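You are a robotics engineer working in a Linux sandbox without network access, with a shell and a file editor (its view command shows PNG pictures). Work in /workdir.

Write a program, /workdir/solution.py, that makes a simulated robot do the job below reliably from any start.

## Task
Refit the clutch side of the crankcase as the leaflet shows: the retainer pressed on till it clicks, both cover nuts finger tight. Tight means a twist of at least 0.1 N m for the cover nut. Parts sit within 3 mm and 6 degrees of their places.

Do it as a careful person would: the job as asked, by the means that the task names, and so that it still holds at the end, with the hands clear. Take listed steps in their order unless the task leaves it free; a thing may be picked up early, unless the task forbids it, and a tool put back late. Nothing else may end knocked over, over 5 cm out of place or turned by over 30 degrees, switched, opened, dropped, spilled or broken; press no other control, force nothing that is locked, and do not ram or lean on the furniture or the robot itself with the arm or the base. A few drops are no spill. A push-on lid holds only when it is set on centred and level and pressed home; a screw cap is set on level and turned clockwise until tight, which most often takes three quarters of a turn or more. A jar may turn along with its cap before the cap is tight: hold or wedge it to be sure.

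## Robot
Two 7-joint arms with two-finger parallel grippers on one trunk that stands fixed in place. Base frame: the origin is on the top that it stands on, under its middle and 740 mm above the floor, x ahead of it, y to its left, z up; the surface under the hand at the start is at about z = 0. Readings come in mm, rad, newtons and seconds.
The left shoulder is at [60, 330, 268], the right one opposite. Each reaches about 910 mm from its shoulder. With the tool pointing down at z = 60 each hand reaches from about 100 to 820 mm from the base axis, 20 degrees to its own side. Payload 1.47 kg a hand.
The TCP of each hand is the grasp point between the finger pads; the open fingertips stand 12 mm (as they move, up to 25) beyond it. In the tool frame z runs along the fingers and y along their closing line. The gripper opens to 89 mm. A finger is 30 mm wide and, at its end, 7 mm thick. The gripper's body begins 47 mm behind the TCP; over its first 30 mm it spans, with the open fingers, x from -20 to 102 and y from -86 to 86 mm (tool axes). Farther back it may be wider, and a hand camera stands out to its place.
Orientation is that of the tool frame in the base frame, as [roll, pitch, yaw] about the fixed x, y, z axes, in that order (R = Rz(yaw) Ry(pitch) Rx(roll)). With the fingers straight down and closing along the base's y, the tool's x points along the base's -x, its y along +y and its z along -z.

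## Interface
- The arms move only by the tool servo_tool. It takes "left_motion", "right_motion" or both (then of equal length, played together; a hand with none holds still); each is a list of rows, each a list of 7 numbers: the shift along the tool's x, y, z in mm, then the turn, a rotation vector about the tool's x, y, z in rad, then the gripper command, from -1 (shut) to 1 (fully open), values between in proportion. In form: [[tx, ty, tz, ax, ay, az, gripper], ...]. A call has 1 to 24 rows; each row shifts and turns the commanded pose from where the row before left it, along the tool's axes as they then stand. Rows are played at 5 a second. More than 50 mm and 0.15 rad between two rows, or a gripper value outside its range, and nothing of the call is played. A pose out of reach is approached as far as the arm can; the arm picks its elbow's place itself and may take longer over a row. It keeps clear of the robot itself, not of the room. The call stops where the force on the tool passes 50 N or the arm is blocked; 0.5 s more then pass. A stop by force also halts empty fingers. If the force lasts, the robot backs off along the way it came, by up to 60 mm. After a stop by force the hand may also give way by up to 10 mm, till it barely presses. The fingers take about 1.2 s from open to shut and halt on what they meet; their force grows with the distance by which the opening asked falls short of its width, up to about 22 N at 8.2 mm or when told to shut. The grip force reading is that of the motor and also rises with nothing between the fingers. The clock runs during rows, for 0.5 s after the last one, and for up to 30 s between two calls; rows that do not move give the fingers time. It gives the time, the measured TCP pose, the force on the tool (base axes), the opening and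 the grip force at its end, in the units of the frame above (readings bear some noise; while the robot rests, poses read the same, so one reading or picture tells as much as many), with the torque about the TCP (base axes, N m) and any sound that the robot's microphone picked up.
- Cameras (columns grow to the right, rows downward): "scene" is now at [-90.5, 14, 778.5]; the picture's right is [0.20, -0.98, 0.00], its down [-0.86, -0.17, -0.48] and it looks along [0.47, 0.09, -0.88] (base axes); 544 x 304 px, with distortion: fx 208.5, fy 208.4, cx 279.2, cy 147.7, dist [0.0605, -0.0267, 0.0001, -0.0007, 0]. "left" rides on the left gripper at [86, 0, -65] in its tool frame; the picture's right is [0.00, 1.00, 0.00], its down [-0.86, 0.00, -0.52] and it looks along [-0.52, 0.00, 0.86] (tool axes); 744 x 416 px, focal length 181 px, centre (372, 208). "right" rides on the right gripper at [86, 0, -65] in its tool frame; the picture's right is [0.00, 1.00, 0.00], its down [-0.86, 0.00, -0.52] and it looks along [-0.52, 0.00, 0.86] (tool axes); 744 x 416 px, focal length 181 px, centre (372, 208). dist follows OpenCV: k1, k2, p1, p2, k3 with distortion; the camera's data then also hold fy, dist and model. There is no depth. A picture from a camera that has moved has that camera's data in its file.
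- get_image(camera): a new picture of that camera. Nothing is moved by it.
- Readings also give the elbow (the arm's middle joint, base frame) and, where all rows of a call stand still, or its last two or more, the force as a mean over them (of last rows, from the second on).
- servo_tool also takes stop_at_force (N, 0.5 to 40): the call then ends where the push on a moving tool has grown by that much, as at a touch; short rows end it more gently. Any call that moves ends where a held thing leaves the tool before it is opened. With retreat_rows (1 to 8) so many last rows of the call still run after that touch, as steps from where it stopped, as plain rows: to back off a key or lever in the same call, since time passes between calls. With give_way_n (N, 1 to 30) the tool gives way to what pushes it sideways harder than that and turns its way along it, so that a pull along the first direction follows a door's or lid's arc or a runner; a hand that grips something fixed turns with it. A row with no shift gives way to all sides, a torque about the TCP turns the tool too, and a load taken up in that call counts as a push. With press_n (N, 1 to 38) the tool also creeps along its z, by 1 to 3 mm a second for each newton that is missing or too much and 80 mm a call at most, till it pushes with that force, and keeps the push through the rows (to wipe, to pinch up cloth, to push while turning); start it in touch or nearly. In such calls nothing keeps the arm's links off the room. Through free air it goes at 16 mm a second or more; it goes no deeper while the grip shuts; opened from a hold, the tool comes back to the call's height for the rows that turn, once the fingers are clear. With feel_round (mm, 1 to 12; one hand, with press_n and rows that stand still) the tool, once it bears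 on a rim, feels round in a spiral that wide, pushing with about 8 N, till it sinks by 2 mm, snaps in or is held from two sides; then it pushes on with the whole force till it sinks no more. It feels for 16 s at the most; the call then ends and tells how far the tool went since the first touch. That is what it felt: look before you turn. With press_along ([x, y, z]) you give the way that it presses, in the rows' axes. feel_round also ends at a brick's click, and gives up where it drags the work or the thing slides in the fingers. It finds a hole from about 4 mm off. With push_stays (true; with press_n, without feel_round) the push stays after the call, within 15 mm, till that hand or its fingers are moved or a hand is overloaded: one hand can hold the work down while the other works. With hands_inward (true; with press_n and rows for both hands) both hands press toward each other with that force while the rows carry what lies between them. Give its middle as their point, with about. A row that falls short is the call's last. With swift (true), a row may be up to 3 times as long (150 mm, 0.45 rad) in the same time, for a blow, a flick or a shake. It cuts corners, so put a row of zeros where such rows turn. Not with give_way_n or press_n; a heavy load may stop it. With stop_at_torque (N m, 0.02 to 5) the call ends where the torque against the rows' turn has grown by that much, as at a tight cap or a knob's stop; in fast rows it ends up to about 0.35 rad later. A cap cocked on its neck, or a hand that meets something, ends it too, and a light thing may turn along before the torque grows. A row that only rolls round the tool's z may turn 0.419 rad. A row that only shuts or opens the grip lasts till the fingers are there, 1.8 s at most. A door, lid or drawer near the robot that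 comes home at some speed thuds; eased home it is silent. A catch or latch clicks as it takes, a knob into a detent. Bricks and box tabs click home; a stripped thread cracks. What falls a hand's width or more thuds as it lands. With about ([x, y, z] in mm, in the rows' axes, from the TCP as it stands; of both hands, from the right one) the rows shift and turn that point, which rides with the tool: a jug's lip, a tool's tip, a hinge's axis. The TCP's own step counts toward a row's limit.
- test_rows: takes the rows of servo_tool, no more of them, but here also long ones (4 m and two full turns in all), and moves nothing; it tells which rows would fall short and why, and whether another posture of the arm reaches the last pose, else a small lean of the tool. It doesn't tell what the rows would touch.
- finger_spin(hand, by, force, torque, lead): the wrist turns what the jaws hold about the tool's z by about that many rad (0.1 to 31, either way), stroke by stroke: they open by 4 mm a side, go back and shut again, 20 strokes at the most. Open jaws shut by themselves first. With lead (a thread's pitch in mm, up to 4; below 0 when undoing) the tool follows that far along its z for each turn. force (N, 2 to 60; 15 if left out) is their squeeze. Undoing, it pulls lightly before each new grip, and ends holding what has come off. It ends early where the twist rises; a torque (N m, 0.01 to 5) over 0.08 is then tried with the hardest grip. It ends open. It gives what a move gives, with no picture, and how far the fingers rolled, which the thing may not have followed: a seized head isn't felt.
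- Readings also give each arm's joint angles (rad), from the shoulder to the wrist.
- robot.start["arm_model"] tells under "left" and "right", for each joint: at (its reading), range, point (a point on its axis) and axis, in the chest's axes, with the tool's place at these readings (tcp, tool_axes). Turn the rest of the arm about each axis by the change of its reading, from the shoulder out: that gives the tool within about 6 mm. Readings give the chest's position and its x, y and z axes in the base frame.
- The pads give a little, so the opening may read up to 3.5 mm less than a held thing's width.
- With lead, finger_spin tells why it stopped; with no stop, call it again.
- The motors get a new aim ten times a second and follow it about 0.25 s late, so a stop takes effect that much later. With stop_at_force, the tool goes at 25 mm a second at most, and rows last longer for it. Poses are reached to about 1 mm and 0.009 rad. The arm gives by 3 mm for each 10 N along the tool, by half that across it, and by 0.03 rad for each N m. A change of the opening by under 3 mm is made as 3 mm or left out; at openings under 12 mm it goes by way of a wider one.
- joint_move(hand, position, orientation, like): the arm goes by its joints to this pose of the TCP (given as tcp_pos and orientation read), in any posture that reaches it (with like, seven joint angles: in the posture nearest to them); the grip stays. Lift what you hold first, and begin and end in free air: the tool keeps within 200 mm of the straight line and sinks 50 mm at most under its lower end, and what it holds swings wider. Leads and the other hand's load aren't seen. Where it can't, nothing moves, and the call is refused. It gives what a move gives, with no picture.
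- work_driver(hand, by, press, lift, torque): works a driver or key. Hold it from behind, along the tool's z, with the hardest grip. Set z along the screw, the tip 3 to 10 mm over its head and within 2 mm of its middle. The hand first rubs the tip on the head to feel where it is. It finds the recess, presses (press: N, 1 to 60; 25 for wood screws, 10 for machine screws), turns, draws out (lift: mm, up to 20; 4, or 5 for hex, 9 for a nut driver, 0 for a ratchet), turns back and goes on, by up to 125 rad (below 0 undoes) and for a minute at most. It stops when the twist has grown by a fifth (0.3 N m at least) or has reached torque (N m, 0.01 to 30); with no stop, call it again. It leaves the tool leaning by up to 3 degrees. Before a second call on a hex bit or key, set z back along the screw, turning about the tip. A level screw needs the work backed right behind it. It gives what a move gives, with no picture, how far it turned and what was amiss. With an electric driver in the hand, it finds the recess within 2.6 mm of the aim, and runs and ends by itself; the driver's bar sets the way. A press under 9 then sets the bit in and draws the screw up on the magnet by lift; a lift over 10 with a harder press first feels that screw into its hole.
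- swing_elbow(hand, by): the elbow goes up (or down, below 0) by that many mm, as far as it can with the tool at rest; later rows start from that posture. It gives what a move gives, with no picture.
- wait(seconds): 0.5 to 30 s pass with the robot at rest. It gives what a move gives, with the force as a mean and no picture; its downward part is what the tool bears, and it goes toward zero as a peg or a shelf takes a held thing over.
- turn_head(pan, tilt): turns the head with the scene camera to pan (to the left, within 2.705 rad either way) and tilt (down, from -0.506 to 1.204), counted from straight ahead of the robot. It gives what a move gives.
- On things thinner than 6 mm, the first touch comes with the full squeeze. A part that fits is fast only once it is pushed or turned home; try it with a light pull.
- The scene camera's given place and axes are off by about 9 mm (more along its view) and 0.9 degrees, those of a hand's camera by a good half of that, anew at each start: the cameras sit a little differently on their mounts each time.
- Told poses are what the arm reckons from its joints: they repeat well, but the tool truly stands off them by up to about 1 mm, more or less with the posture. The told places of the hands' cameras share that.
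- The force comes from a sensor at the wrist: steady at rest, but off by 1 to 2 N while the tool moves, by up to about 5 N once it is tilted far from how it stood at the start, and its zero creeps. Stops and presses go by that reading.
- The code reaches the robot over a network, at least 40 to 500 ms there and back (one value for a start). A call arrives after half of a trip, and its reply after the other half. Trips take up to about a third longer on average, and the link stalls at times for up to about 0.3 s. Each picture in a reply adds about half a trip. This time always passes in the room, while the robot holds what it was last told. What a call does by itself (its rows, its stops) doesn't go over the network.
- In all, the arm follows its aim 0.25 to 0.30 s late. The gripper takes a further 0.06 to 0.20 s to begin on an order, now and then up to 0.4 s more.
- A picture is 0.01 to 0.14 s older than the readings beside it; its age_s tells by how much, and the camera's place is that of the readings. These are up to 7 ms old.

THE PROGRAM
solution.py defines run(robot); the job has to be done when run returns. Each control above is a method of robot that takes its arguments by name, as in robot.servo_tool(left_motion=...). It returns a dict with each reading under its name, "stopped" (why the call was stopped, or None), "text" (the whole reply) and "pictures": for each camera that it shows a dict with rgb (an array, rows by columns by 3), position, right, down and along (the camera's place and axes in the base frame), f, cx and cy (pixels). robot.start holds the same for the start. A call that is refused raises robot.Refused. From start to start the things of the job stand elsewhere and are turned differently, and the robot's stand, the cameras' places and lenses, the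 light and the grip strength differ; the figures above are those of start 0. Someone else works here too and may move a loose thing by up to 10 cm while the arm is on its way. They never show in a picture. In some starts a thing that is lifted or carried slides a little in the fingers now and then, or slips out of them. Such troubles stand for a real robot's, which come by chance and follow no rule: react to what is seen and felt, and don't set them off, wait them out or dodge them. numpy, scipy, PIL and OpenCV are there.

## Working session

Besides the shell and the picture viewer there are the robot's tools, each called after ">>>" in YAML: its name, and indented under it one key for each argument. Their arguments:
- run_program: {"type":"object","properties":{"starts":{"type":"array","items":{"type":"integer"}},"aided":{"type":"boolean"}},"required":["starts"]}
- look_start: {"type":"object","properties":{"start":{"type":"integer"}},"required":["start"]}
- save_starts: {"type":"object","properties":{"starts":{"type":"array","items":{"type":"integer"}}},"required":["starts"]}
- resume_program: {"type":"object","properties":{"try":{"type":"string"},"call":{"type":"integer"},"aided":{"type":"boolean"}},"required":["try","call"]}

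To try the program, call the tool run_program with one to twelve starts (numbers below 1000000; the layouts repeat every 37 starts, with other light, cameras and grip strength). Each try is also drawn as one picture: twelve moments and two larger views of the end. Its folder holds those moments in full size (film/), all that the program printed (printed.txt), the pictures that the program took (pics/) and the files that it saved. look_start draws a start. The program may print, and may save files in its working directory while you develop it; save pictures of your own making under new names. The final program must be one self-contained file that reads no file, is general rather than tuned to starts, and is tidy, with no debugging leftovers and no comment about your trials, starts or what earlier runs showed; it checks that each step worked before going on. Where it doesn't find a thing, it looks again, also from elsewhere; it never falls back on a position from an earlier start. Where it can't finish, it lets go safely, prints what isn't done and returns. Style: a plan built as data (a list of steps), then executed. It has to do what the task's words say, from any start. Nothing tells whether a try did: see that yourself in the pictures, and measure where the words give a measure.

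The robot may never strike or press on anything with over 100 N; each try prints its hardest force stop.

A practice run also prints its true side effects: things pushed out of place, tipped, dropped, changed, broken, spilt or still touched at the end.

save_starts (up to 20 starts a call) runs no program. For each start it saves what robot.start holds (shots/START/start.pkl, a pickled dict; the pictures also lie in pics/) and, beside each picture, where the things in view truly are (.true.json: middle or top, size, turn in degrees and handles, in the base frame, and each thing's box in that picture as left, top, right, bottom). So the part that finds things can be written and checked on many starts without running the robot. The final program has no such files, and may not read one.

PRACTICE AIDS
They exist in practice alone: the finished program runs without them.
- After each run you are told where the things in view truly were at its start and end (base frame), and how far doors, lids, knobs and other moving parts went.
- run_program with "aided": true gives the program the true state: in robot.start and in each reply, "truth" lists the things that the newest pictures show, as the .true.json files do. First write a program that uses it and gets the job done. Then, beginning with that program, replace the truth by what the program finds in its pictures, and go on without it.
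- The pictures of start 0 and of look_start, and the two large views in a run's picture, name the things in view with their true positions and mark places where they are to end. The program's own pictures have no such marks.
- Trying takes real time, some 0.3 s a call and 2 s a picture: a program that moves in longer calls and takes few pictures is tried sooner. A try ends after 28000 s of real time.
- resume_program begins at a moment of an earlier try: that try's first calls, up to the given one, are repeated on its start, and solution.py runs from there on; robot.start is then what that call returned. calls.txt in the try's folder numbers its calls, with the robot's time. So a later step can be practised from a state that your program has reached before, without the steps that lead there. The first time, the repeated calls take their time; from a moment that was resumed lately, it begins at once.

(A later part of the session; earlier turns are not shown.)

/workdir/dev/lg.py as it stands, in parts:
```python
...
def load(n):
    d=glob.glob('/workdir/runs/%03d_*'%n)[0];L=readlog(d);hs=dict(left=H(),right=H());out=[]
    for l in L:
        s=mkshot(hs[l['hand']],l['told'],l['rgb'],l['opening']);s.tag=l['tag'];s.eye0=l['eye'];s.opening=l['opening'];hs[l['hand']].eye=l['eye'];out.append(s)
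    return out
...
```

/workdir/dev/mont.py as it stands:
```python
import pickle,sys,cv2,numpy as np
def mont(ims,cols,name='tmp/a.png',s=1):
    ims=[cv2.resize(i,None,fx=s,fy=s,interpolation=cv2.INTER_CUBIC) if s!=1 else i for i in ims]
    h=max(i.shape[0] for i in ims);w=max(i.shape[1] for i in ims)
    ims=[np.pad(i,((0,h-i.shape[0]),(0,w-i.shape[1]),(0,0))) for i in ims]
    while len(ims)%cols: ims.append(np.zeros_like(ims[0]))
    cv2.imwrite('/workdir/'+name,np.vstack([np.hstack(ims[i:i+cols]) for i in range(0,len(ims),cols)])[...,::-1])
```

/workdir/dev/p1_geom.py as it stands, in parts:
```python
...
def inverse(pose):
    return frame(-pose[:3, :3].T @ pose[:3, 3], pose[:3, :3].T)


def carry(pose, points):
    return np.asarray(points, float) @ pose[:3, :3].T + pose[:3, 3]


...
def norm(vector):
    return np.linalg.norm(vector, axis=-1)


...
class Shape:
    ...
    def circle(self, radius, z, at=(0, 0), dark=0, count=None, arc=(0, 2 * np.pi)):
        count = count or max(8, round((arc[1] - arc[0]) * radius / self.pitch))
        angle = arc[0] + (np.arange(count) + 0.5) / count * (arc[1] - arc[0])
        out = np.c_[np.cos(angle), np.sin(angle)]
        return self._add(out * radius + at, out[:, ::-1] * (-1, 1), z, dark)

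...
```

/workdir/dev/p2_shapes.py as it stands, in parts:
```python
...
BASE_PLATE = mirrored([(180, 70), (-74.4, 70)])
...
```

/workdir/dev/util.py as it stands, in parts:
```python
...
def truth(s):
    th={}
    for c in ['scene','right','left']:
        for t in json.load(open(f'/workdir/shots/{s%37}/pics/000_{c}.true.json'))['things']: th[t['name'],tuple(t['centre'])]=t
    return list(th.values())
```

```bash
cd /workdir/dev; cat p4_hand.py p5_room.py p6_look.py
```

```text
from p3_vision import *
#---
# ---------------------------------------------------------------- the hands

FULL_OPENING = 89.0
WRIST_BACK, WRIST_ASIDE = 247.0, 76.0        # from the TCP to the wrist's middle
WRIST_NEAR, WRIST_FAR = 152.0, 643.0         # from the shoulder to the wrist's middle
UPPER_ARM, FOREARM, ELBOW_BULK = 297.0, 351.0, 85.0
MOST_TURN = 2.75                             # of the camera, from the arm's outer side


class Mishap(Exception):
    """Something did not go as meant; the step starts afresh."""


def pointing_down(at, yaw, lean=0.0):
    """A tool pose with the camera on the side `yaw`; a lean above 0 lifts the camera."""
    return frame(at, UP * yaw) @ frame(turn=(0, -lean, 0)) @ np.diag((1.0, -1.0, -1.0, 1.0))


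class Hand:
    def __init__(self, robot, name):
        self.robot, self.name = robot, name
        start = robot.start
        chest = frame(start["chest position"], np.transpose(start["chest axes"]))
        self.shoulder = carry(chest, start["arm_model"][name]["point"][1])
        self.eye, self.offset = np.eye(4), np.zeros(3)
        self.asked, self.load = FULL_OPENING, None
        self.wall = None                     # a pose on the wall, with y pointing into it
        self.note(start)

    def note(self, reply):
        def reading(what):
            return np.array(reply[f"{self.name}_{what}"], float)

        turn = Rotation.from_euler("xyz", reading("orientation")).as_matrix()
        self.pose = frame(reading("tcp_pos") + self.offset, turn)
        self.opening, self.force = float(reading("gripper_width")), reading("wrist_force")
        self.elbow, self.reply = reading("elbow"), reply

    def look(self):
        """A new picture; the camera's place also tells the tool's pose most exactly."""
        shot = Shot(self, self.robot.get_image(camera=self.name)["pictures"][self.name], self.opening)
        self.offset += shot.tool[:3, 3] - self.pose[:3, 3]
        self.pose = shot.tool
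        return shot

    def to_arm(self, poses):
        """Poses as the arm sees them: radius, bearing and height from the shoulder's axis,
        the camera's turn from the outer side, and the tool's lean outward and sideways."""
        out = poses[..., :3, 3] - self.shoulder
        bearing = np.arctan2(out[..., 1], out[..., 0])
        x, z = poses[..., :3, 0], poses[..., :3, 2]
        level = x[..., :2] + z[..., :2] * x[..., 2:] / (1 - z[..., 2:])
        turn = wrap(np.arctan2(level[..., 1], level[..., 0]) - bearing)
        lean, way = np.arccos(np.clip(-z[..., 2], -1, 1)), np.arctan2(z[..., 1], z[..., 0]) - bearing
        return np.stack([norm(out[..., :2]), bearing, poses[..., 2, 3], turn,
                         lean * np.cos(way), lean * np.sin(way)], -1)

    def from_arm(self, state):
        radius, bearing, z, turn, outward, sideways = state
        local = frame((radius, 0, z), (sideways, -outward, 0)) @ pointing_down((0, 0, 0), turn)
        return frame((*self.shoulder[:2], 0), UP * bearing) @ local

    def wrist(self, poses):
        along = poses[..., :3, 2]
        on_axis = poses[..., :3, 3] - WRIST_BACK * along
        inward = (self.shoulder - poses[..., :3, 3]) * (1, 1, 0)
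        aside = inward + (along - UP) * (inward * along).sum(-1, keepdims=True) / (along[..., 2:] - 1)
        return on_axis + WRIST_ASIDE * aside / norm(aside)[..., None]

    def elbow_room(self, poses):
        """How far the elbow stays from the wall while it stands upright."""
        if self.wall is None:
            return np.full(len(poses), np.inf)
        out = self.wrist(poses) - self.shoulder
        span, level = norm(out), norm(out[:, :2])
        angle = np.arccos(np.clip((UPPER_ARM ** 2 + span ** 2 - FOREARM ** 2) / (2 * UPPER_ARM * span), -1, 1))
        elbow = self.shoulder + out * (UPPER_ARM * np.cos(angle + np.arctan2(out[:, 2], level)) / level)[:, None]
        return -carry(inverse(self.wall), elbow)[:, 1] - ELBOW_BULK

    def strain(self, poses):
        """About 0 for poses that the arm takes with ease, infinite for those out of reach."""
        span, turn = norm(self.wrist(poses) - self.shoulder), np.abs(self.to_arm(poses)[..., 3])
        cost = np.maximum(190 - span, 0) / 60 + np.maximum(span - 610, 0) / 50 + 0.5 * (turn / MOST_TURN) ** 2
        fits = (span > WRIST_NEAR) & (span < WRIST_FAR) & (turn < MOST_TURN) & (self.elbow_room(poses) > 15)
        return np.where(fits, cost, np.inf)

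    def swing(self, start, end, step=30.0):
        """Poses from one to the other round the shoulder, so the wrist never winds up."""
        a, b = self.to_arm(start), self.to_arm(end)
        change = np.abs(b - a)
        length = norm(np.array([change[0], change[1] * max(a[0], b[0]), change[2]]))
        turn = abs(b[1] + b[3] - a[1] - a[3]) + norm(change[4:]) + change[1] * max(norm(a[4:]), norm(b[4:]))
        count = int(max(length / step, turn / 0.135)) + 1
        return np.array([self.from_arm(a + (b - a) * k / count) for k in range(count + 1)])

    def rows(self, poses):
        poses = [self.pose] + list(poses)
        steps = [inverse(a) @ b for a, b in zip(poses, poses[1:])]
        grip = float(np.clip(2 * self.asked / FULL_OPENING - 1, -1, 1))
        return [[*map(float, step[:3, 3]), *map(float, rotvec(step)), grip] for step in steps]

    def can_follow(self, poses):
        if self.elbow_room(np.array(poses)).min() < 0:
            return False
        picked = np.unique(np.linspace(0, len(poses) - 1, 23).round().astype(int))
        try:
            reply = self.robot.test_rows(**{self.name + "_motion": self.rows([poses[k] for k in picked])})
        except self.robot.Refused:
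            return False
        return "every row is in reach" in reply["text"]

    def play(self, poses, rest=1, **options):
        """Runs through the poses and rests for some rows. Tells whether it got to the end."""
        poses = list(poses) or [self.pose]
        rows = self.rows(poses + poses[-1:] * rest)
        for first in range(0, len(rows), 24):
            self.note(self.robot.servo_tool(**{self.name + "_motion": rows[first:first + 24]}, **options))
            if self.load and self.opening < self.load.width - 5:
                raise Mishap(f"the {self.load.part.name} left the fingers")
            if self.reply["stopped"] or "out of reach" in self.reply["text"]:
                return False
        return True

    def move(self, end, step=30.0, rest=1, **options):
        return self.play(straight(self.pose, end, step), rest, **options)

    def rise(self, by, **options):
        return self.move(shifted(self.pose, UP * by), **options)

    def set_opening(self, opening):
        self.asked = min(opening, FULL_OPENING)
        self.play([])


def straight(start, end, step=30.0):
    shift, turn = end[:3, 3] - start[:3, 3], rotvec(end[:3, :3] @ start[:3, :3].T)
    count = int(max(norm(shift) / step, norm(turn) / 0.135)) + 1
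    return [nudged(start, np.r_[shift, turn] * (k + 1) / count) for k in range(count)]
from p4_hand import *
#---
# ---------------------------------------------------------------- keeping clear

CELL, CORNER, CELLS = 2.0, np.array([-400.0, -1200.0]), (800, 1200)
MARGINS = (2, 5, 10, 15, 22)                 # by which obstacles are widened, level by level
LOWEST_FLIGHT = 28.0


def finger_points(opening):
    profile = ((0, 0), (3.5, 0), (7, 0), (7, 8), (12, 17), (12, 28), (20, 38), (0, 10), (0, 22))
    return np.array([(x, side * (opening / 2 + out), tip_reach(opening) - back)
                     for x in np.linspace(-15, 15, 9) for side in (1, -1) for out, back in profile])


def body_points(opening):
    half, tip = opening / 2, tip_reach(opening)
    links = [(x, side * (half + out), tip - back) for x in (-16, 0, 16) for side in (1, -1)
             for out, back in ((12, 46), (26, 54), (36, 62))]
    body = [(x, y, z) for xs, z in (((-20, 0, 20), -46), ((-38, 38), -76), ((-38, 38), -125))
            for x in xs for y in np.linspace(-54, 54, 7)]
    camera = [(x, y, z) for x, z in ((44, -47), (64, -47), (84, -47), (102, -47), (106, -70), (106, -95))
              for y in (-26, -9, 9, 26)]
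    wrist = [(x, y, z) for x, y in polygon(48, 8) for z in (-170, -215, -260)]
    return np.array(links + body + camera + wrist)


def carry_all(poses, points):
    return points @ poses[:, :3, :3].transpose(0, 2, 1) + poses[:, None, :3, 3]


class Room:
    """What stands where on the bench, kept as maps of height."""

    def __init__(self):
        self.things, self._maps = {}, None

    def put(self, name, shape, pose):
        self.things[name], self._maps = (shape, pose), None

    def remove(self, name):
        if self.things.pop(name, None):
            self._maps = None

    def maps(self):
        if self._maps is None:
            solids = [carry(pose, [(*corner, z) for corner in corners for z in (foot, top)])
                      for shape, pose in self.things.values() for corners, foot, top in shape.solids]
            heights = np.zeros(CELLS, np.float32)
            for points in sorted(solids, key=lambda points: points[:, 2].max()):
                hull = cv2.convexHull(np.round((points[:, 1::-1] - CORNER[::-1]) / CELL * 16).astype(np.int32))
                cv2.fillConvexPoly(heights, hull, float(points[:, 2].max()), shift=4)
            self._maps = [cv2.dilate(heights, disc(margin / CELL)) for margin in MARGINS] + [heights]
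        return self._maps

    def height(self, points, level=-1):
        cell = np.clip(np.rint((points[..., :2] - CORNER) / CELL).astype(int), 0, np.subtract(CELLS, 1))
        return self.maps()[level][cell[..., 0], cell[..., 1]]

    def gap(self, points, level):
        return (points[..., 2] - self.height(points, level)).min(-1)

    def headroom(self, hand, poses, opening, level=0):
        """How far the hand could sink from each pose before it, or its arm, meets something."""
        wide = min(level + 2, len(MARGINS) - 1)
        wrist = hand.wrist(poses)[:, None]
        centres = wrist + np.linspace(0, 0.6, 5)[:, None] * (hand.shoulder - wrist)
        ball = np.r_[np.c_[polygon(45, 8), np.full(8, -25)], [(0, 0, -50)]]
        arm = (centres[:, :, None] + ball).reshape(len(poses), -1, 3)
        bulk = np.concatenate([carry_all(poses, body_points(opening)), arm], 1)
        return np.minimum(self.gap(carry_all(poses, finger_points(opening)), level), self.gap(bulk, wide) - 5)

    def lift_for(self, hand, poses, opening):
        """How much higher each pose has to be to be passed through at speed."""
        points = finger_points(opening)
        gap = self.headroom(hand, poses, opening, 3)
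        if hand.load:
            outline = hand.load.points()
            gap = np.minimum(gap, self.gap(carry_all(poses, outline), 4))
            points = np.vstack([points, outline])
        return np.maximum(np.maximum(14 - gap, LOWEST_FLIGHT - carry_all(poses, points)[..., 2].min(1)), 0)

    def route(self, hand, end, opening=None):
        """Poses that lead up, across and down to `end`, no higher than need be."""
        poses = hand.swing(hand.pose, end)
        openings = {hand.opening, hand.opening if opening is None else opening}
        heights = poses[:, 2, 3] + np.max([self.lift_for(hand, poses, each) for each in openings], 0)
        way = np.r_[0, np.cumsum(norm(np.diff(poses[:, :2, 3], axis=0)) + 8)]
        poses[:, 2, 3] = (heights - 0.6 * np.maximum(np.abs(way - way[:, None]) - 20, 0)).max(1)
        corners = [hand.pose, *poses, end]
        return [pose for a, b in zip(corners, corners[1:]) if np.abs(a - b).max() > 1e-6
                for pose in straight(a, b, 40.0 if abs(a[2, 3] - b[2, 3]) < 30 else 30.0)] or [end]

    def travel(self, hand, end, opening=None, rest=1):
        """Goes to a pose in free air; the fingers take the new opening on the way."""
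        route = self.route(hand, end, opening)
        if opening is not None:
            hand.asked = min(opening, FULL_OPENING)
        if not hand.play(route, rest):
            raise Mishap(hand.reply["stopped"] or "a pose was out of reach")


def disc(radius):
    ticks = np.arange(-int(radius), int(radius) + 1)
    return (np.hypot(ticks, ticks[:, None]) <= radius + 0.3).astype(np.uint8)
from p5_room import *
#---
# ---------------------------------------------------------------- where to look from

def camera_at(place, yaw, lean):
    tool = pointing_down((0, 0, 0), yaw, lean)
    return shifted(tool, place - (tool @ MOUNT)[:3, 3])


def look_from(hand, room, poses, costs):
    """A picture from the cheapest of the poses to which the arm can follow the route."""
    opening = None if hand.load else FULL_OPENING
    for k in np.argsort(costs)[:12]:
        if np.isfinite(costs[k]) and hand.can_follow(room.route(hand, poses[k], opening)):
            room.travel(hand, poses[k], opening, rest=2)
            return hand.look()
    return None


def overview(hand, room, spot, height):
    """A picture from high over a spot, or from as near to that as the arm comes."""
    out = (spot - hand.shoulder) * (1, 1, 0)
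    choices = np.array([(by, lean) for by in np.arange(-240, 321, 40) for lean in (0.3, 0, -0.25)])
    poses = np.array([camera_at(spot + by * out / norm(out) + UP * height, heading(out), lean) for by, lean in choices])
    poses[:, 2, 3] += room.lift_for(hand, poses, FULL_OPENING)
    return look_from(hand, room, poses, np.abs(choices[:, 0]) / 120 - choices[:, 1] + 2 * hand.strain(poses))


def close_up(hand, room, target, earlier=(), height=115.0):
    """A near picture of a point, from another side than the earlier ones."""
    bearing = heading(target - hand.shoulder)
    poses = np.array([camera_at(target + (back * np.cos(yaw), back * np.sin(yaw), height), yaw, lean)
                      for yaw in bearing + np.radians(np.arange(-140, 141, 20))
                      for lean in (0, 0.3, 0.6, -0.3) for back in (-50, -15, 30, 75, 120, 170)])
    opening = hand.opening if hand.load else FULL_OPENING
    poses[:, 2, 3] += room.lift_for(hand, poses, opening)
    cameras = poses @ MOUNT
    rays = target - cameras[:, :3, 3]
    below = np.arctan2((rays * cameras[:, :3, 1]).sum(1), (rays * cameras[:, :3, 2]).sum(1))
    sight = target - np.linspace(0.1, 1, 40)[:, None] * rays[:, None]
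    cost = (norm(rays) / 60 + hand.strain(poses) + 3 * (room.gap(sight, 1) < 0)
            + norm(poses[:, :3, 3] - hand.pose[:3, 3]) / 900 + norm(poses[:, :3, 0] - hand.pose[:3, 0]) / 8)
    cost[(below < -0.62) | (below > (0.0 if hand.load else 0.45))] = np.inf
    for shot in earlier:
        seen = target - shot.camera[:3, 3]
        cost += 4 * np.maximum(0.65 - norm(rays / norm(rays)[:, None] - seen / norm(seen)), 0)
    return look_from(hand, room, poses, cost)
```

```bash
cd /workdir; cat solution.py; cat dev/dv.py dev/lg.py dev/util.py dev/base.py
```

```text
import sys; sys.path.insert(0,'/workdir/dev')
from p6_look import *
import dv
from dv import TAG,show
dv.install(Hand)
def run(robot):
    hands=[Hand(robot,n) for n in('left','right')]
    starts=[Shot(h,robot.start['pictures'][h.name],89) for h in hands]
    case=max((find_crankcase(s) for s in starts),key=lambda m:m[0])[1]
    L,R=sorted(hands,key=lambda h:norm(h.shoulder-case[:3,3]))
    st=R.to_arm(R.pose);st[0]=230;st[2]=620;R.play(R.swing(R.pose,R.from_arm(st),44))
    L.wall=find_wall(case,starts);print('wall',show(inverse(case)@L.wall))
    room=Room();room.put('case',crankcase_bulk(),case)
    mid=carry(case,(50,0,0));az=heading(mid-L.shoulder);shots=[]
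    sg=np.sign(L.to_arm(L.pose)[3]);TAG[0]='cal'
    for t in (1.9*sg,0,-1.9*sg):
        P=camera_at(mid+(50*np.cos(az+t),50*np.sin(az+t),230),az+t,0)
        if not shots: room.travel(L,frame((*P[:2,3],L.pose[2,3]),P[:3,:3]),rest=0)
        room.travel(L,P,rest=2);shots.append(L.look())
    case=calibrate(L,case,shots);print('case',show(case),'eye',show(L.eye),np.array([agreement(CASE,case,[s])[0] for s in shots]))
    room.put('case',crankcase_bulk(),case)
    sc,leaf=find_leaflet(case,shots+[s for s in starts if s.hand is L]);print('leaflet',round(sc,2),show(inverse(case)@leaf))
    room.put('leaflet',leaflet_bulk(),leaf)
    TAG[0]='survey';truth={}
    for k,x in enumerate((-350,-240,-120,10,140,270,400)):
        s=overview(L,room,carry(case,(x,110*(-1)**k,0)),270)
        if s is None: print('no view',x)
        else: shots.append(s)
    for t in robot.start['truth']+robot.wait(seconds=.5).get('truth',[]): truth[t['name'],tuple(t['centre'])]=t
    for x in (330,50,-250):
        overview(L,room,carry(case,(x,0,0)),330)
        for t in robot.get_image(camera=L.name)['truth']: truth[t['name'],tuple(t['centre'])]=t
    things=sorted(truth.values(),key=lambda t:carry(inverse(case),t['centre'])[0])
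    import pickle;pickle.dump(dict(case=case,leaf=leaf,truth=things),open('meta.pkl','wb'))
    for t in things:
        if 'board' in t['name'] or 'leaflet' in t['name']: continue
        TAG[0]=t['name'];ss=[];c=np.array(t['centre'])+np.r_[np.random.uniform(-3,3,2),0]
        for i in range(2):
            s=close_up(L,room,c,ss)
            if s is None: print('no close up',t['name'])
            else: ss.append(s)
        print(t['name'],c.round(),'r',norm((c-L.shoulder)[:2]).round(),t['tilt'],np.array([norm(s.camera[:3,3]-c).round() for s in ss]),L.elbow)
"""dev-only logging"""
import pickle,numpy as np,time
import p4_hand
from p1_geom import *
np.set_printoptions(precision=2,suppress=True,linewidth=200)
TAG=['']
def install(Hand):
    look=Hand.look
    f=open('log.stream','wb')
    def logged(h):
        s=look(h)
        pickle.dump(dict(tag=TAG[0],hand=h.name,told=s.told,rgb=s.rgb.astype(np.uint8),eye=h.eye.copy(),opening=h.opening,time=h.reply['time']),f);f.flush()
        return s
    Hand.look=logged
def show(T): return '%s rv %s'%(T[:3,3],np.degrees(rotvec(T)))
import pickle,sys,glob
sys.path.insert(0,'/workdir/dev')
from p3_vision import *
from mont import mont
np.set_printoptions(precision=2,suppress=True,linewidth=200)
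class H:
    def __init__(s): s.eye=np.eye(4)
def mkshot(h,told,rgb,opening):
    return Shot(h,dict(f=181.1,cx=372,cy=208,right=told[:3,0],down=told[:3,1],along=told[:3,2],position=told[:3,3],rgb=rgb),opening)
def readlog(d):
    import os
    if os.path.exists(d+'/log.pkl'): return pickle.load(open(d+'/log.pkl','rb'))
    f=open(d+'/log.stream','rb');L=[]
    while True:
        try: L.append(pickle.load(f))
        except Exception: return L
def load(n):
    d=glob.glob('/workdir/runs/%03d_*'%n)[0];L=readlog(d);hs=dict(left=H(),right=H());out=[]
    for l in L:
        s=mkshot(hs[l['hand']],l['told'],l['rgb'],l['opening']);s.tag=l['tag'];s.eye0=l['eye'];s.opening=l['opening'];hs[l['hand']].eye=l['eye'];out.append(s)
    return out
def ov(s,items,size=500,pad=8,box=None):
    uvs=[s.pixels(carry(P,s.edges(sh,P)[0])) for sh,P in items]
    uv=uvs[0] if box is None else np.array(box,float).reshape(2,2)
    if len(uv)==0: uv=s.pixels(carry(items[0][1],items[0][0].corners()))
    lo=np.maximum(uv.min(0),0)-pad;hi=np.minimum(uv.max(0),(744,416))+pad;c=(lo+hi)/2;k=size/(hi-lo).max()
    im=cv2.warpAffine(s.rgb.clip(0,255).astype(np.uint8),np.array([[k,0,size/2-k*c[0]],[0,k,size/2-k*c[1]]]),(size,size),flags=cv2.INTER_CUBIC)
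    for uv,col in zip(uvs,[(255,0,255),(0,255,255),(255,255,0),(255,0,0),(0,255,0)]*5):
        for p in (uv-c)*k+size/2:
            if abs(p).max()<5000: cv2.circle(im,(int(round(p[0])),int(round(p[1]))),1,col,-1)
    return im
def show(T): return '%s rv %s'%(T[:3,3],np.degrees(rotvec(T)))
import pickle,json,sys
sys.path.insert(0,'/workdir/dev')
import numpy as np
from mont import mont
np.set_printoptions(precision=2,suppress=True,linewidth=200)
class H:
    def __init__(s): s.eye=np.eye(4)
def truth(s):
    th={}
    for c in ['scene','right','left']:
        for t in json.load(open(f'/workdir/shots/{s%37}/pics/000_{c}.true.json'))['things']: th[t['name'],tuple(t['centre'])]=t
    return list(th.values())
import numpy as np, os, sys, pickle
from scipy.spatial.transform import Rotation as Ro

def pose(r,h):
    return np.array(r[h+'_tcp_pos'],float), Ro.from_euler('xyz',r[h+'_orientation']).as_matrix()

def rows_to(p,R,p1,R1,g,step=45,astep=0.14):
    rv=Ro.from_matrix(R.T@R1).as_rotvec()
    n=int(max(1,np.ceil(np.linalg.norm(p1-p)/step),np.ceil(np.linalg.norm(rv)/astep)))
    rows=[]
    for i in range(n):
        Ri=R@Ro.from_rotvec(rv*i/n).as_matrix()
        rows.append([*map(float,Ri.T@(p1-p)/n),*map(float,rv/n),g])
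    return rows

def down(yaw,tilt=0):
    # yaw = direction in which the camera looks
    return Ro.from_euler('xyz',[np.pi,0,yaw+np.pi]).as_matrix()@Ro.from_rotvec([0,tilt,0]).as_matrix()

class Bot:
    def __init__(s,robot):
        s.robot=robot; s.r=robot.start; s.shots=[]; s.g={'left':1,'right':1}
    def go(s,h,p1,R1,g=None,**kw):
        if g is None: g=s.g[h]
        s.g[h]=g
        p,R=pose(s.r,h)
        rows=rows_to(p,R,np.array(p1,float),R1,g,step=kw.pop('step',45))
        while rows:
            s.r=s.robot.servo_tool(**{h+'_motion':rows[:24]},**kw); rows=rows[24:]
            if s.r['stopped']: break
        r=s.r
        print(h,np.round(p1,1),r[h+'_tcp_pos'],r[h+'_orientation'],r[h+'_wrist_force'],r[h+'_gripper_width'],r['stopped'],r['time'])
    def shot(s,h,tag=''):
        x=s.robot.get_image(camera=h)
        s.shots.append(dict(pic=x['pictures'][h],r={k:v for k,v in s.r.items() if k!='pictures'},tag=tag,hand=h,truth=x.get('truth'),text=x['text']))
        pickle.dump(s.shots,open('shots.pkl','wb'))
        return x

class Kin:
    def __init__(s,start,h):
        m=start['arm_model'][h]
        A=np.array(start['chest axes']).T; o=np.array(start['chest position'])
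        s.at=np.array(m['at']); s.range=np.array(m['range'])
        s.pt=np.array(m['point'])@A.T+o; s.ax=np.array(m['axis'])@A.T; s.ax/=np.linalg.norm(s.ax,axis=1)[:,None]
        s.tcp=A@np.array(m['tcp'])+o; s.R=A@Ro.from_matrix(np.array(m['tool_axes']).T).as_matrix()
    def fk(s,q):
        R=np.eye(3);t=np.zeros(3);P=[];A=[]
        for i in range(7):
            P.append(R@s.pt[i]+t);A.append(R@s.ax[i])
            Q=Ro.from_rotvec(s.ax[i]*(q[i]-s.at[i])).as_matrix()
            t=t+R@(s.pt[i]-Q@s.pt[i]);R=R@Q
        return R@s.tcp+t,R@s.R,np.array(P),np.array(A)
    def ik(s,p,R,q0,bias=None,n=80):
        q=np.array(q0,float); bias=q.copy() if bias is None else np.array(bias,float)
        for it in range(n):
            p1,R1,P,A=s.fk(q)
            e=np.r_[(p-p1)/300,Ro.from_matrix(R@R1.T).as_rotvec()]
            J=np.vstack([np.cross(A,p1-P).T/300,A.T])
            Ji=J.T@np.linalg.inv(J@J.T+1e-3*np.eye(6))
            d=Ji@e+(0.3*(np.eye(7)-np.linalg.pinv(J)@J)@(bias-q) if it<n-15 else 0)
            q=np.clip(q+d*min(1,.3/max(1e-9,abs(d).max())),s.range[:,0]+.03,s.range[:,1]-.03)
        return q,np.linalg.norm(e)*300

MOUNT_P=np.array([86.5,0,-64.9]); MOUNT_R=Ro.from_euler('xyz',[-.542,0,np.pi/2]).as_matrix()
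def campose(c):
    return np.array(c['position'],float),Ro.from_matrix(np.array([c['right'],c['down'],c['along']]).T).as_matrix()
def tool_from_pic(c):
    p,C=campose(c);R=C@MOUNT_R.T
    return p-R@MOUNT_P,R
class Bot2(Bot):
    def __init__(s,robot):
        super().__init__(robot); s.cmd={h:pose(s.r,h) for h in ['left','right']}; s.K={h:Kin(s.r,h) for h in s.cmd}
    def jm(s,h,p,R):
        base=np.array([60,330 if h=='left' else -330]); az=np.arctan2(p[1]-base[1],p[0]-base[0]); sg=-1 if h=='left' else 1
        yaw=np.arctan2(R[1,0],R[0,0]); j7=-sg*((yaw-az+np.pi)%(2*np.pi)-np.pi)
        q,e=s.K[h].ik(np.array(p,float),R,[sg*az,0,0,1.8,0,1.3,j7])
        s.r=s.robot.joint_move(hand=h,position=list(map(float,p)),orientation=list(Ro.from_matrix(R).as_euler('xyz')),like=list(q))
        s.cmd[h]=pose(s.r,h)
    def go(s,h,p1,R1,g=None,settle=2,quiet=False,**kw):
        if g is None: g=s.g[h]
        s.g[h]=g
        p,R=s.cmd[h]; p1=np.array(p1,float)
        rows=rows_to(p,R,p1,R1,g,step=kw.pop('step',45))+[[0,0,0,0,0,0,g]]*settle
        s.cmd[h]=(p1,R1)
        while rows:
            s.r=s.robot.servo_tool(**{h+'_motion':rows[:24]},**kw); rows=rows[24:]
            if s.r['stopped'] or 'out of reach' in s.r['text']:
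                s.cmd[h]=pose(s.r,h); print([l for l in s.r['text'].split('\n') if 'reach' in l or 'stop' in l]); break
        r=s.r; pm,Rm=pose(r,h)
        if not quiet: print(h,np.round(p1,1),np.round(pm-p1,1),np.round(Ro.from_matrix(Rm@R1.T).as_rotvec()*1e3),r[h+'_wrist_force'],r[h+'_gripper_width'],np.round(r[h+'_joint angles'],1),r['time'])
```

View /workdir/start0/pics/000_right.png

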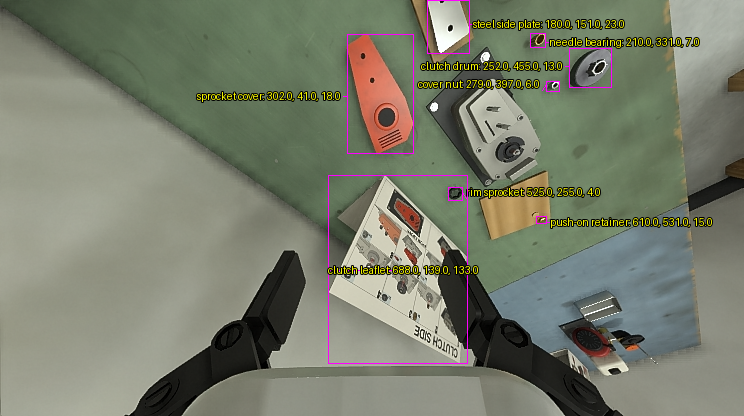

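```bash
cd /workdir; cat dev/mont.py; python -c "
import pickle,glob
for d in sorted(glob.glob('runs/01[34]*')):
    try: m=pickle.load(open(d+'/meta.pkl','rb'))
    except Exception as e: print(d,e);continue
    print(d)
    if d.endswith('t4'):
        for t in m['truth']: print(t)
"; du -sh runs; df -h /workdir | tail -1; ls shots | wc -l
```

```text
import pickle,sys,cv2,numpy as np
def mont(ims,cols,name='tmp/a.png',s=1):
    ims=[cv2.resize(i,None,fx=s,fy=s,interpolation=cv2.INTER_CUBIC) if s!=1 else i for i in ims]
    h=max(i.shape[0] for i in ims);w=max(i.shape[1] for i in ims)
    ims=[np.pad(i,((0,h-i.shape[0]),(0,w-i.shape[1]),(0,0))) for i in ims]
    while len(ims)%cols: ims.append(np.zeros_like(ims[0]))
    cv2.imwrite('/workdir/'+name,np.vstack([np.hstack(ims[i:i+cols]) for i in range(0,len(ims),cols)])[...,::-1])
runs/013_start26 [Errno 2] No such file or directory: 'runs/013_start26/meta.pkl'
runs/013_start34
runs/014_start10
runs/014_start19
runs/014_start26
runs/014_start4
{'name': 'clutch drum', 'centre': [598.0, 638.0, 13.0], 'size': [60.0, 60.0, 25.0], 'yaw': 174.0, 'tilt': 0, 'foot_top_z': [0.0, 25.0]}
{'name': 'needle bearing', 'centre': [602.0, 387.0, 17.0], 'size': [16.0, 16.0, 14.0], 'yaw': -97.0, 'tilt': 0, 'foot_top_z': [10.0, 24.0]}
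{'name': 'square parts board', 'centre': [569.0, 420.0, 8.0], 'size': [170.0, 170.0, 16.0], 'yaw': -141.0, 'tilt': 0, 'foot_top_z': [0.0, 16.0]}
{'name': 'clutch leaflet', 'centre': [667.0, 161.0, 133.0], 'size': [420.0, 193.0, 265.0], 'yaw': -125.0, 'tilt': 0, 'foot_top_z': [0.0, 265.0]}
{'name': 'rim sprocket', 'centre': [310.0, 448.0, 4.0], 'size': [36.0, 36.0, 9.0], 'yaw': 119.0, 'tilt': 0, 'foot_top_z': [0.0, 9.0]}
{'name': 'push-on retainer', 'centre': [477.0, 229.0, 5.0], 'size': [25.0, 22.0, 10.0], 'yaw': 133.0, 'tilt': 0, 'foot_top_z': [0.0, 10.0]}
{'name': 'cover nut', 'centre': [359.0, 130.0, 6.0], 'size': [17.0, 15.0, 12.0], 'yaw': -97.0, 'tilt': 0, 'foot_top_z': [0.0, 12.0]}
{'name': 'steel side plate', 'centre': [127.0, 200.0, 23.0], 'size': [88.0, 56.0, 2.0], 'yaw': -148.0, 'tilt': 0, 'foot_top_z': [22.0, 24.0]}
{'name': 'narrow parts board', 'centre': [89.0, 177.0, 11.0], 'size': [200.0, 76.0, 22.0], 'yaw': -148.0, 'tilt': 0, 'foot_top_z': [0.0, 22.0]}
{'name': 'cover nut', 'centre': [140.0, 104.0, 6.0], 'size': [17.0, 15.0, 12.0], 'yaw': -177.0, 'tilt': 0, 'foot_top_z': [0.0, 12.0]}
{'name': 'sprocket cover', 'centre': [157.0, -69.0, 18.0], 'size': [198.0, 98.0, 35.0], 'yaw': 15.0, 'tilt': 0, 'foot_top_z': [0.0, 35.0]}
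runs/014_start5
runs/014_start8
623M	runs
/dev/vda        252G  2.1G   80G   3% /
37
```

```bash
cd /workdir/runs; for d in 014_* 013_* 012_* 011_* 010_*; do echo $d $(stat -c %y $d/* | sort | sed -n '1p;$p' | cut -c12-19) $(wc -l < $d/calls.txt) $(tail -1 $d/calls.txt | cut -c1-80); done; ls 014_start4 014_start4/pics | head -30; tail -5 014_start4/printed.txt | cut -c1-300
```

```text
014_start10 00:00:00 07:44:39 113 113 175.8 s test_rows
014_start19 00:00:00 07:43:53 91 91 156.2 s get_image
014_start26 00:00:00 07:43:06 85 85 126.5 s servo_tool
014_start4 00:00:00 07:43:43 94 94 127.2 s get_image
014_start5 00:00:00 07:43:36 95 95 144.9 s get_image
014_start8 00:00:00 07:43:41 95 95 141.3 s get_image
013_start26 00:00:00 07:35:57 28 28 54.2 s servo_tool
013_start34 00:00:00 07:37:43 97 97 152.9 s get_image
012_start16 00:00:00 07:21:05 193 193 598.3 s get_image
011_start16 00:00:00 07:05:35 93 93 162.1 s get_image
010_start16 00:00:00 07:00:14 96 96 137.1 s get_image
014_start4:
calls.txt
film
film.png
log.stream
meta.pkl
pics
printed.txt
solution.py

014_start4/pics:
000_left.json
000_left.png
000_right.json
000_right.png
000_scene.json
000_scene.png
006_left.json
006_left.png
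008_left.json
008_left.png
011_left.json
011_left.png
016_left.json
016_left.png
019_left.json
019_left.png
023_left.json
023_left.png
026_left.json
push-on retainer [476. 226.   5.] r 429.0 0 [124. 137.] [146.1 280.1 548.9]
cover nut [359. 130.   6.] r 360.0 0 [116. 138.] [ 95.8 309.  563. ]
steel side plate [128. 201.  23.] r 145.0 0 [116. 168.] [-15.1 455.  527.9]
cover nut [140. 105.   6.] r 239.0 0 [117. 138.] [ -2.8 407.  548.1]
sprocket cover [158. -68.  18.] r 410.0 0 [115. 144.] [157.1 268.1 543. ]
```

```bash
cd /workdir; cat > dev/t_layout.py <<'E'
import sys;sys.path.insert(0,'/workdir/dev')
from util import *
from p2_shapes import *
cases=pickle.load(open('/workdir/tmp/cases.pkl','rb'))
print(type(cases), list(cases.items())[0] if isinstance(cases,dict) else cases[0])
E
python dev/t_layout.py; cat dev/ex.py
```

```text
<class 'dict'> (0, array([[ -0.71,   0.7 ,   0.  , 397.61],
       [ -0.7 ,  -0.71,   0.  , 317.25],
       [  0.  ,   0.  ,   1.  ,  -4.9 ],
       [  0.  ,   0.  ,   0.  ,   1.  ]]))
from p4_hand import *
import pickle
np.set_printoptions(precision=2,suppress=True,linewidth=200)
LOG=[]
def look(h,tag=''):
    s=h.look();LOG.append(dict(tag=tag,hand=h.name,told=s.told,rgb=s.rgb.astype(np.uint8),eye=h.eye.copy(),opening=h.opening));pickle.dump(LOG,open('log.pkl','wb'));return s
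def say(h,tag=''):
    extra=[l for l in h.reply['text'].split('\n') if not l.startswith(('time','left_','right_','chest','head','left joints','right joints','stops so'))]
    print(tag,'tcp',h.pose[:3,3],'F',h.force,'w',h.opening,'ff',h.reply[h.name+'_finger_force'],'t',h.reply['time'],extra)
def hop(h,end,z=170):
    a=h.pose.copy();a[2,3]=max(z,a[2,3]);b=end.copy();b[2,3]=max(z,b[2,3])
    ok=h.play(h.straight(h.pose,a)+h.swing(a,b)+h.straight(b,end),2)
    if not ok: say(h,'HOP FAILED')
def cam_at(h,target,yaw,back,z,lean=0):
    T=pointing_down((0,0,0),yaw,lean);c=np.array([target[0]+back*np.cos(yaw),target[1]+back*np.sin(yaw),z])
    return shifted(T,c-(T@MOUNT)[:3,3])
def setup(robot):
    L,R=Hand(robot,'left'),Hand(robot,'right')
    case=max((find_crankcase(Shot(h,robot.start['pictures'][h.name],89)) for h in (L,R)),key=lambda m:m[0])[1]
    st=R.to_arm(R.pose);st[0]=230;st[2]=620;R.play(R.swing(R.pose,R.from_arm(st)));say(R,'park');print(R.joints,R.elbow)
    mid=carry(case,(50,0,0));az=heading(mid-L.shoulder);shots=[]
    sg=np.sign(L.to_arm(L.pose)[3])
    for t in (1.9*sg,0,-1.9*sg):
        hop(L,cam_at(L,mid,az+t,50,230));shots.append(look(L,'cal'))
    case=calibrate(L,case,shots);print('case',case[:3,3],np.degrees(heading(case[:,0])),'eye',L.eye[:3,3],rotvec(L.eye)*1e3,[agreement(CASE,case,[s]) for s in shots])
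    return L,R,case
def show(T): return '%s rv %s'%(T[:3,3],np.degrees(rotvec(T)))
SH=dict(bearing=needle_bearing(),drum=clutch_drum(),sprocket=rim_sprocket(),retainer=retainer(),plate=side_plate(),cover=sprocket_cover(),nut=cover_nut())
def tpose(t):
    T=frame((*t['centre'][:2],t['foot_top_z'][0]),UP*np.radians(t['yaw']))
    n=t['name'].split()[-1]
    return T@frame((-35.8,-1,0)) if n=='cover' else T
def pick(h,name,P,yaw,width,tipz,gap=14,off=(0,0,0),hoverz=35):
    sh=SH[name];h.asked=min(89,width+gap)
    def G(P,dz=0): return pointing_down(carry(P,off)+UP*(tipz+tip_reach(width)+dz),yaw)
    shots=[]
    hop(h,G(P,120));shots.append(look(h,name+' a'))
    h.move(G(P,35),rest=2);shots.append(look(h,name+' b'))
    P0=P;P=best_match(sh,[P],shots,square_of_shifts(4,.5),0)[0][1]
    P=refine(sh,P,shots,(2,2,1,0,0,.05));print(name,'seen',show(P),'d',P[:3,3]-P0[:3,3],agreement(sh,P,shots))
    h.move(G(P,8));h.move(G(P),step=10,stop_at_force=6,rest=2);say(h,'down');s=look(h,name+' open')
    print('  at grasp',show(inverse(s.tool)@P),'refit',show(inverse(s.tool)@refine(sh,P,[s],(1,1,0,0,0,.05))))
    held=inverse(h.pose)@P;held[1,3]-=carry(held,off)[1]
    h.set_opening(0);say(h,'shut')
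    h.move(shifted(h.pose,UP*40),rest=2);say(h,'lift');s=look(h,name+' held')
    P=refine(sh,s.tool@held,[s],(1,1,.1,.02,.02,.05));print('  held',show(held),'->',show(inverse(s.tool)@P),agreement(sh,P,[s]))
    return inverse(s.tool)@P
def align(h,name,held,case,goal,n=2):
    sh=SH[name]
    for i in range(n):
        s=look(h,name+' hover');P=refine(sh,s.tool@held,[s],(.5,.5,.05,.005,.005,.02));s.screens=[(sh,P)]
        c=refine(CASE,case,[s],(1,1,.3,.001,.001,.002));held=inverse(s.tool)@P
        print('  hover: part in case',show(inverse(c)@P),'case d',c[:3,3]-case[:3,3],agreement(sh,P,[s]),agreement(CASE,c,[s]))
        h.move(c@goal@inverse(held),rest=2)
    return held,c

def tell(robot,name):
    print('TRUTH',[(t['name'],t['centre'],t['yaw'],t['tilt'],t['foot_top_z']) for t in robot.get_image(camera='left')['truth'] if name in t['name']])
def sink(L,held,c,depth,force=4):
    ok=L.move(shifted(L.pose,-UP*depth),step=1.5,stop_at_force=force,rest=2)
    print('    sunk to',show(inverse(c)@L.pose@held),L.force,bool(L.reply['stopped']));return (inverse(c)@L.pose@held)[2,3]
```

View /workdir/runs/014_start10/film.png

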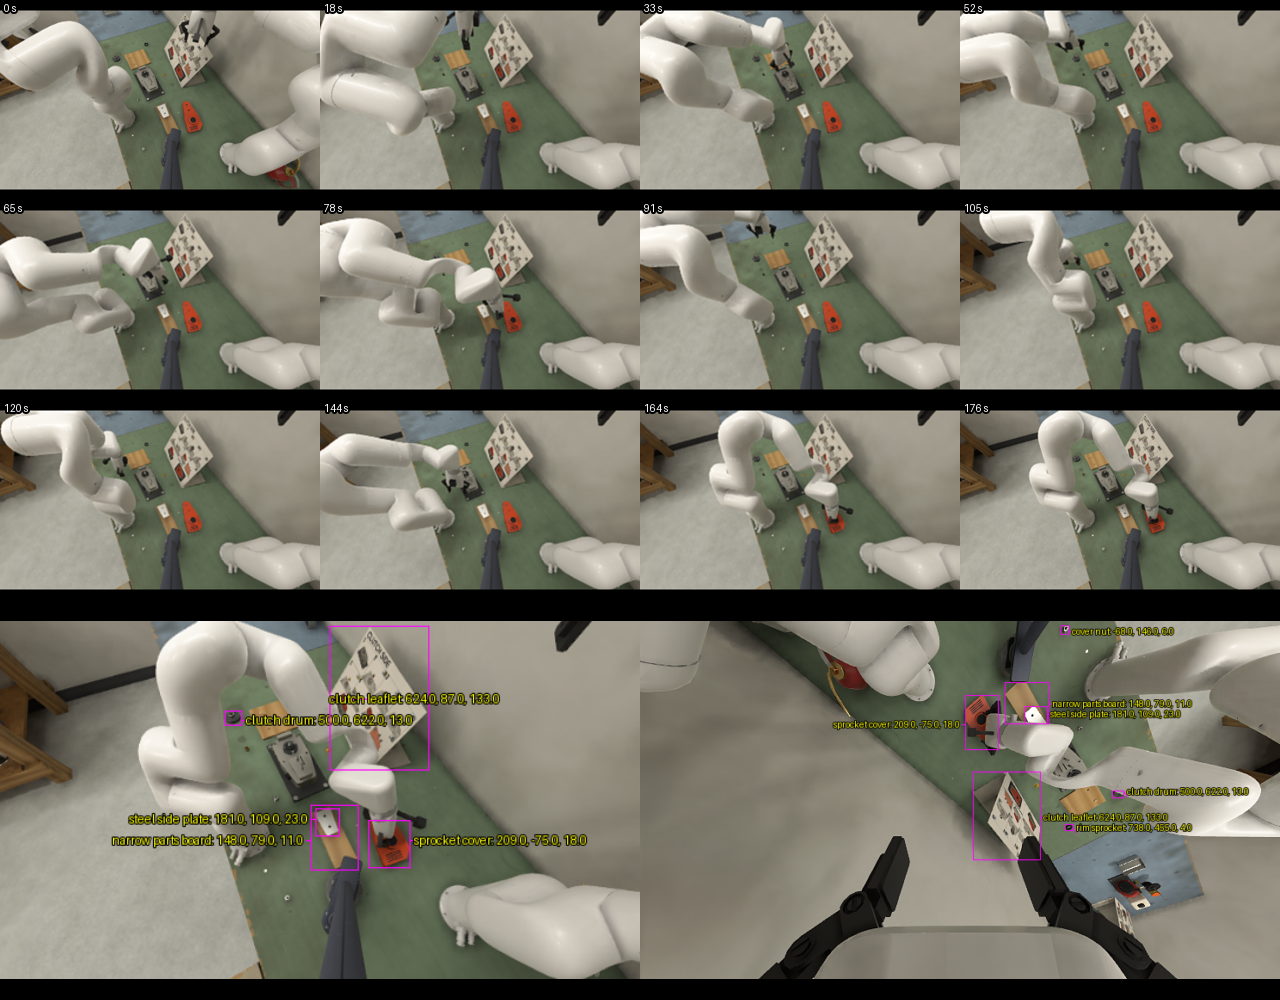

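```bash
cd /workdir; cat runs/014_start10/printed.txt | cut -c1-200; tail -20 runs/014_start10/calls.txt; cat runs/014_start26/printed.txt | cut -c1-200
```

```text
wall [ -0. 520.   0.] rv [0. 0. 0.]
case [394.47 320.59   0.  ] rv [  -0.    -0.  -135.1] eye [ -0.67  -2.86 -10.95] rv [-0.27  0.45  0.23] [0.67 0.63 0.68]
leaflet 0.73 [-12.48 230.94   0.41] rv [-0.   -0.   -9.06]
rim sprocket [737. 453.   4.] r 688.0 0 [129. 144.] [246.  310.  499.9]
clutch drum [499. 620.  13.] r 526.0 0 [128. 148.] [219.1 377.1 515. ]
needle bearing [372. 497.   7.] r 354.0 0 [129. 148.] [ 93.9 351.  563. ]
push-on retainer [472. 199.   5.] r 432.0 0 [128. 149.] [159.1 294.  545.9]
cover nut [216. 304.   6.] r 158.0 0 [161. 177.] [-47.1 457.1 514.7]
steel side plate [181. 107.  23.] r 254.0 0 [126. 149.] [147.9 443.  528.9]
sprocket cover [208. -65.  18.] r 422.0 0 [125. 148.] [209.9 296.9 522.9]
no close up cover nut
no close up cover nut
cover nut [-70. 146.   6.] r 226.0 0 [] [209.9 296.9 522.9]
94 166.8 s test_rows
95 167.2 s test_rows
96 167.7 s test_rows
97 168.2 s test_rows
98 168.6 s test_rows
99 169.2 s test_rows
100 169.6 s test_rows
101 170.1 s test_rows
102 170.6 s test_rows
103 171.1 s test_rows
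104 171.5 s test_rows
105 172.0 s test_rows
106 172.5 s test_rows
107 173.0 s test_rows
108 173.5 s test_rows
109 173.9 s test_rows
110 174.4 s test_rows
111 174.8 s test_rows
112 175.3 s test_rows
113 175.8 s test_rows
wall [  0. 490.   0.] rv [0. 0. 0.]
case [ 532.31 -464.59    0.  ] rv [  0.     0.   135.56] eye [-1.99  2.21  3.39] rv [ 0.04 -0.33 -0.39] [0.68 0.71 0.68]
leaflet 0.74 [ 43.13 212.02   0.31] rv [ 0.   -0.   -3.72]
clutch drum [ 796. -758.   13.] r 851.0 0 [133. 142.] [ 264.8 -512.1  383. ]
push-on retainer [ 756. -617.   15.] r 753.0 0 [114. 135.] [ 324. -433.  359.]
rim sprocket [ 565. -708.    4.] r 631.0 0 [117. 134.] [ 288.  -420.   437.2]
needle bearing [ 438. -555.    7.] r 441.0 0 [117. 135.] [ 168.  -362.9  543. ]
cover nut [ 384. -451.    6.] r 346.0 0 [116. 134.] [  97.  -344.   562.9]
steel side plate [ 474. -146.   23.] r 454.0 0 [113. 133.] [ 156.2 -276.9  545. ]
Traceback (most recent call last):
  File "solution.py", line 39, in run
    s=close_up(L,room,c,ss)
  File "/workdir/dev/p6_look.py", line 47, in close_up
    return look_from(hand, room, poses, cost)
  File "/workdir/dev/p6_look.py", line 15, in look_from
    room.travel(hand, poses[k], opening, rest=2)
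    ~~~~~~~~~~~^^^^^^^^^^^^^^^^^^^^^^^^^^^^^^^^^
  File "/workdir/dev/p5_room.py", line 100, in travel
    raise Mishap(hand.reply["stopped"] or "a pose was out of reach")
p4_hand.Mishap: stopped in row 17 (right hand): the arm was blocked (forearm on something outside); the commanded pose is now the measured one
```

```bash
cd /workdir; cat > dev/t_layout.py <<'E'
import sys;sys.path.insert(0,'/workdir/dev')
from util import *
from p2_shapes import *
import cv2
cases=pickle.load(open('/workdir/tmp/cases.pkl','rb'))
im=np.full((760,1200,3),255,np.uint8)
col=dict(bearing=(200,150,0),drum=(0,0,0),sprocket=(0,0,255),retainer=(0,180,0),plate=(130,130,130),cover=(255,80,0),nut=(255,0,255),board=(200,200,100),leaflet=(0,200,200))
def px(p): return int(550+p[0]),int(400-p[1])
for s in range(37):
    c=cases[s];ic=inverse(c)
    sh=min([np.array([60,330,0.]),np.array([60,-330,0.])],key=lambda p:norm(p-c[:3,3]))
    q=carry(ic,sh);cv2.circle(im,px(q),6,(255,0,0),1);cv2.putText(im,str(s),px(q),0,.4,(255,0,0))
    cv2.drawMarker(im,px(carry(ic,(0,0,0))),(0,0,0),cv2.MARKER_CROSS,8)
    for t in truth(s):
        n=t['name'].split()[-1];p=carry(ic,t['centre'])
        if n in col: cv2.circle(im,px(p),3,col[n],-1)
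cv2.polylines(im,[np.array([px(p) for p in BASE_PLATE])],True,(0,0,0))
for x in range(-500,600,100): cv2.putText(im,str(x),px((x,-350)),0,.4,(0,0,0))
for y in range(-300,400,100): cv2.putText(im,str(y),px((-545,y)),0,.4,(0,0,0))
for k,(n,c) in enumerate(col.items()): cv2.putText(im,n,(1100,20+20*k),0,.5,c)
cv2.imwrite('tmp/a.png',im[...,::-1])
E
python dev/t_layout.py
```

```text
(no output)
```

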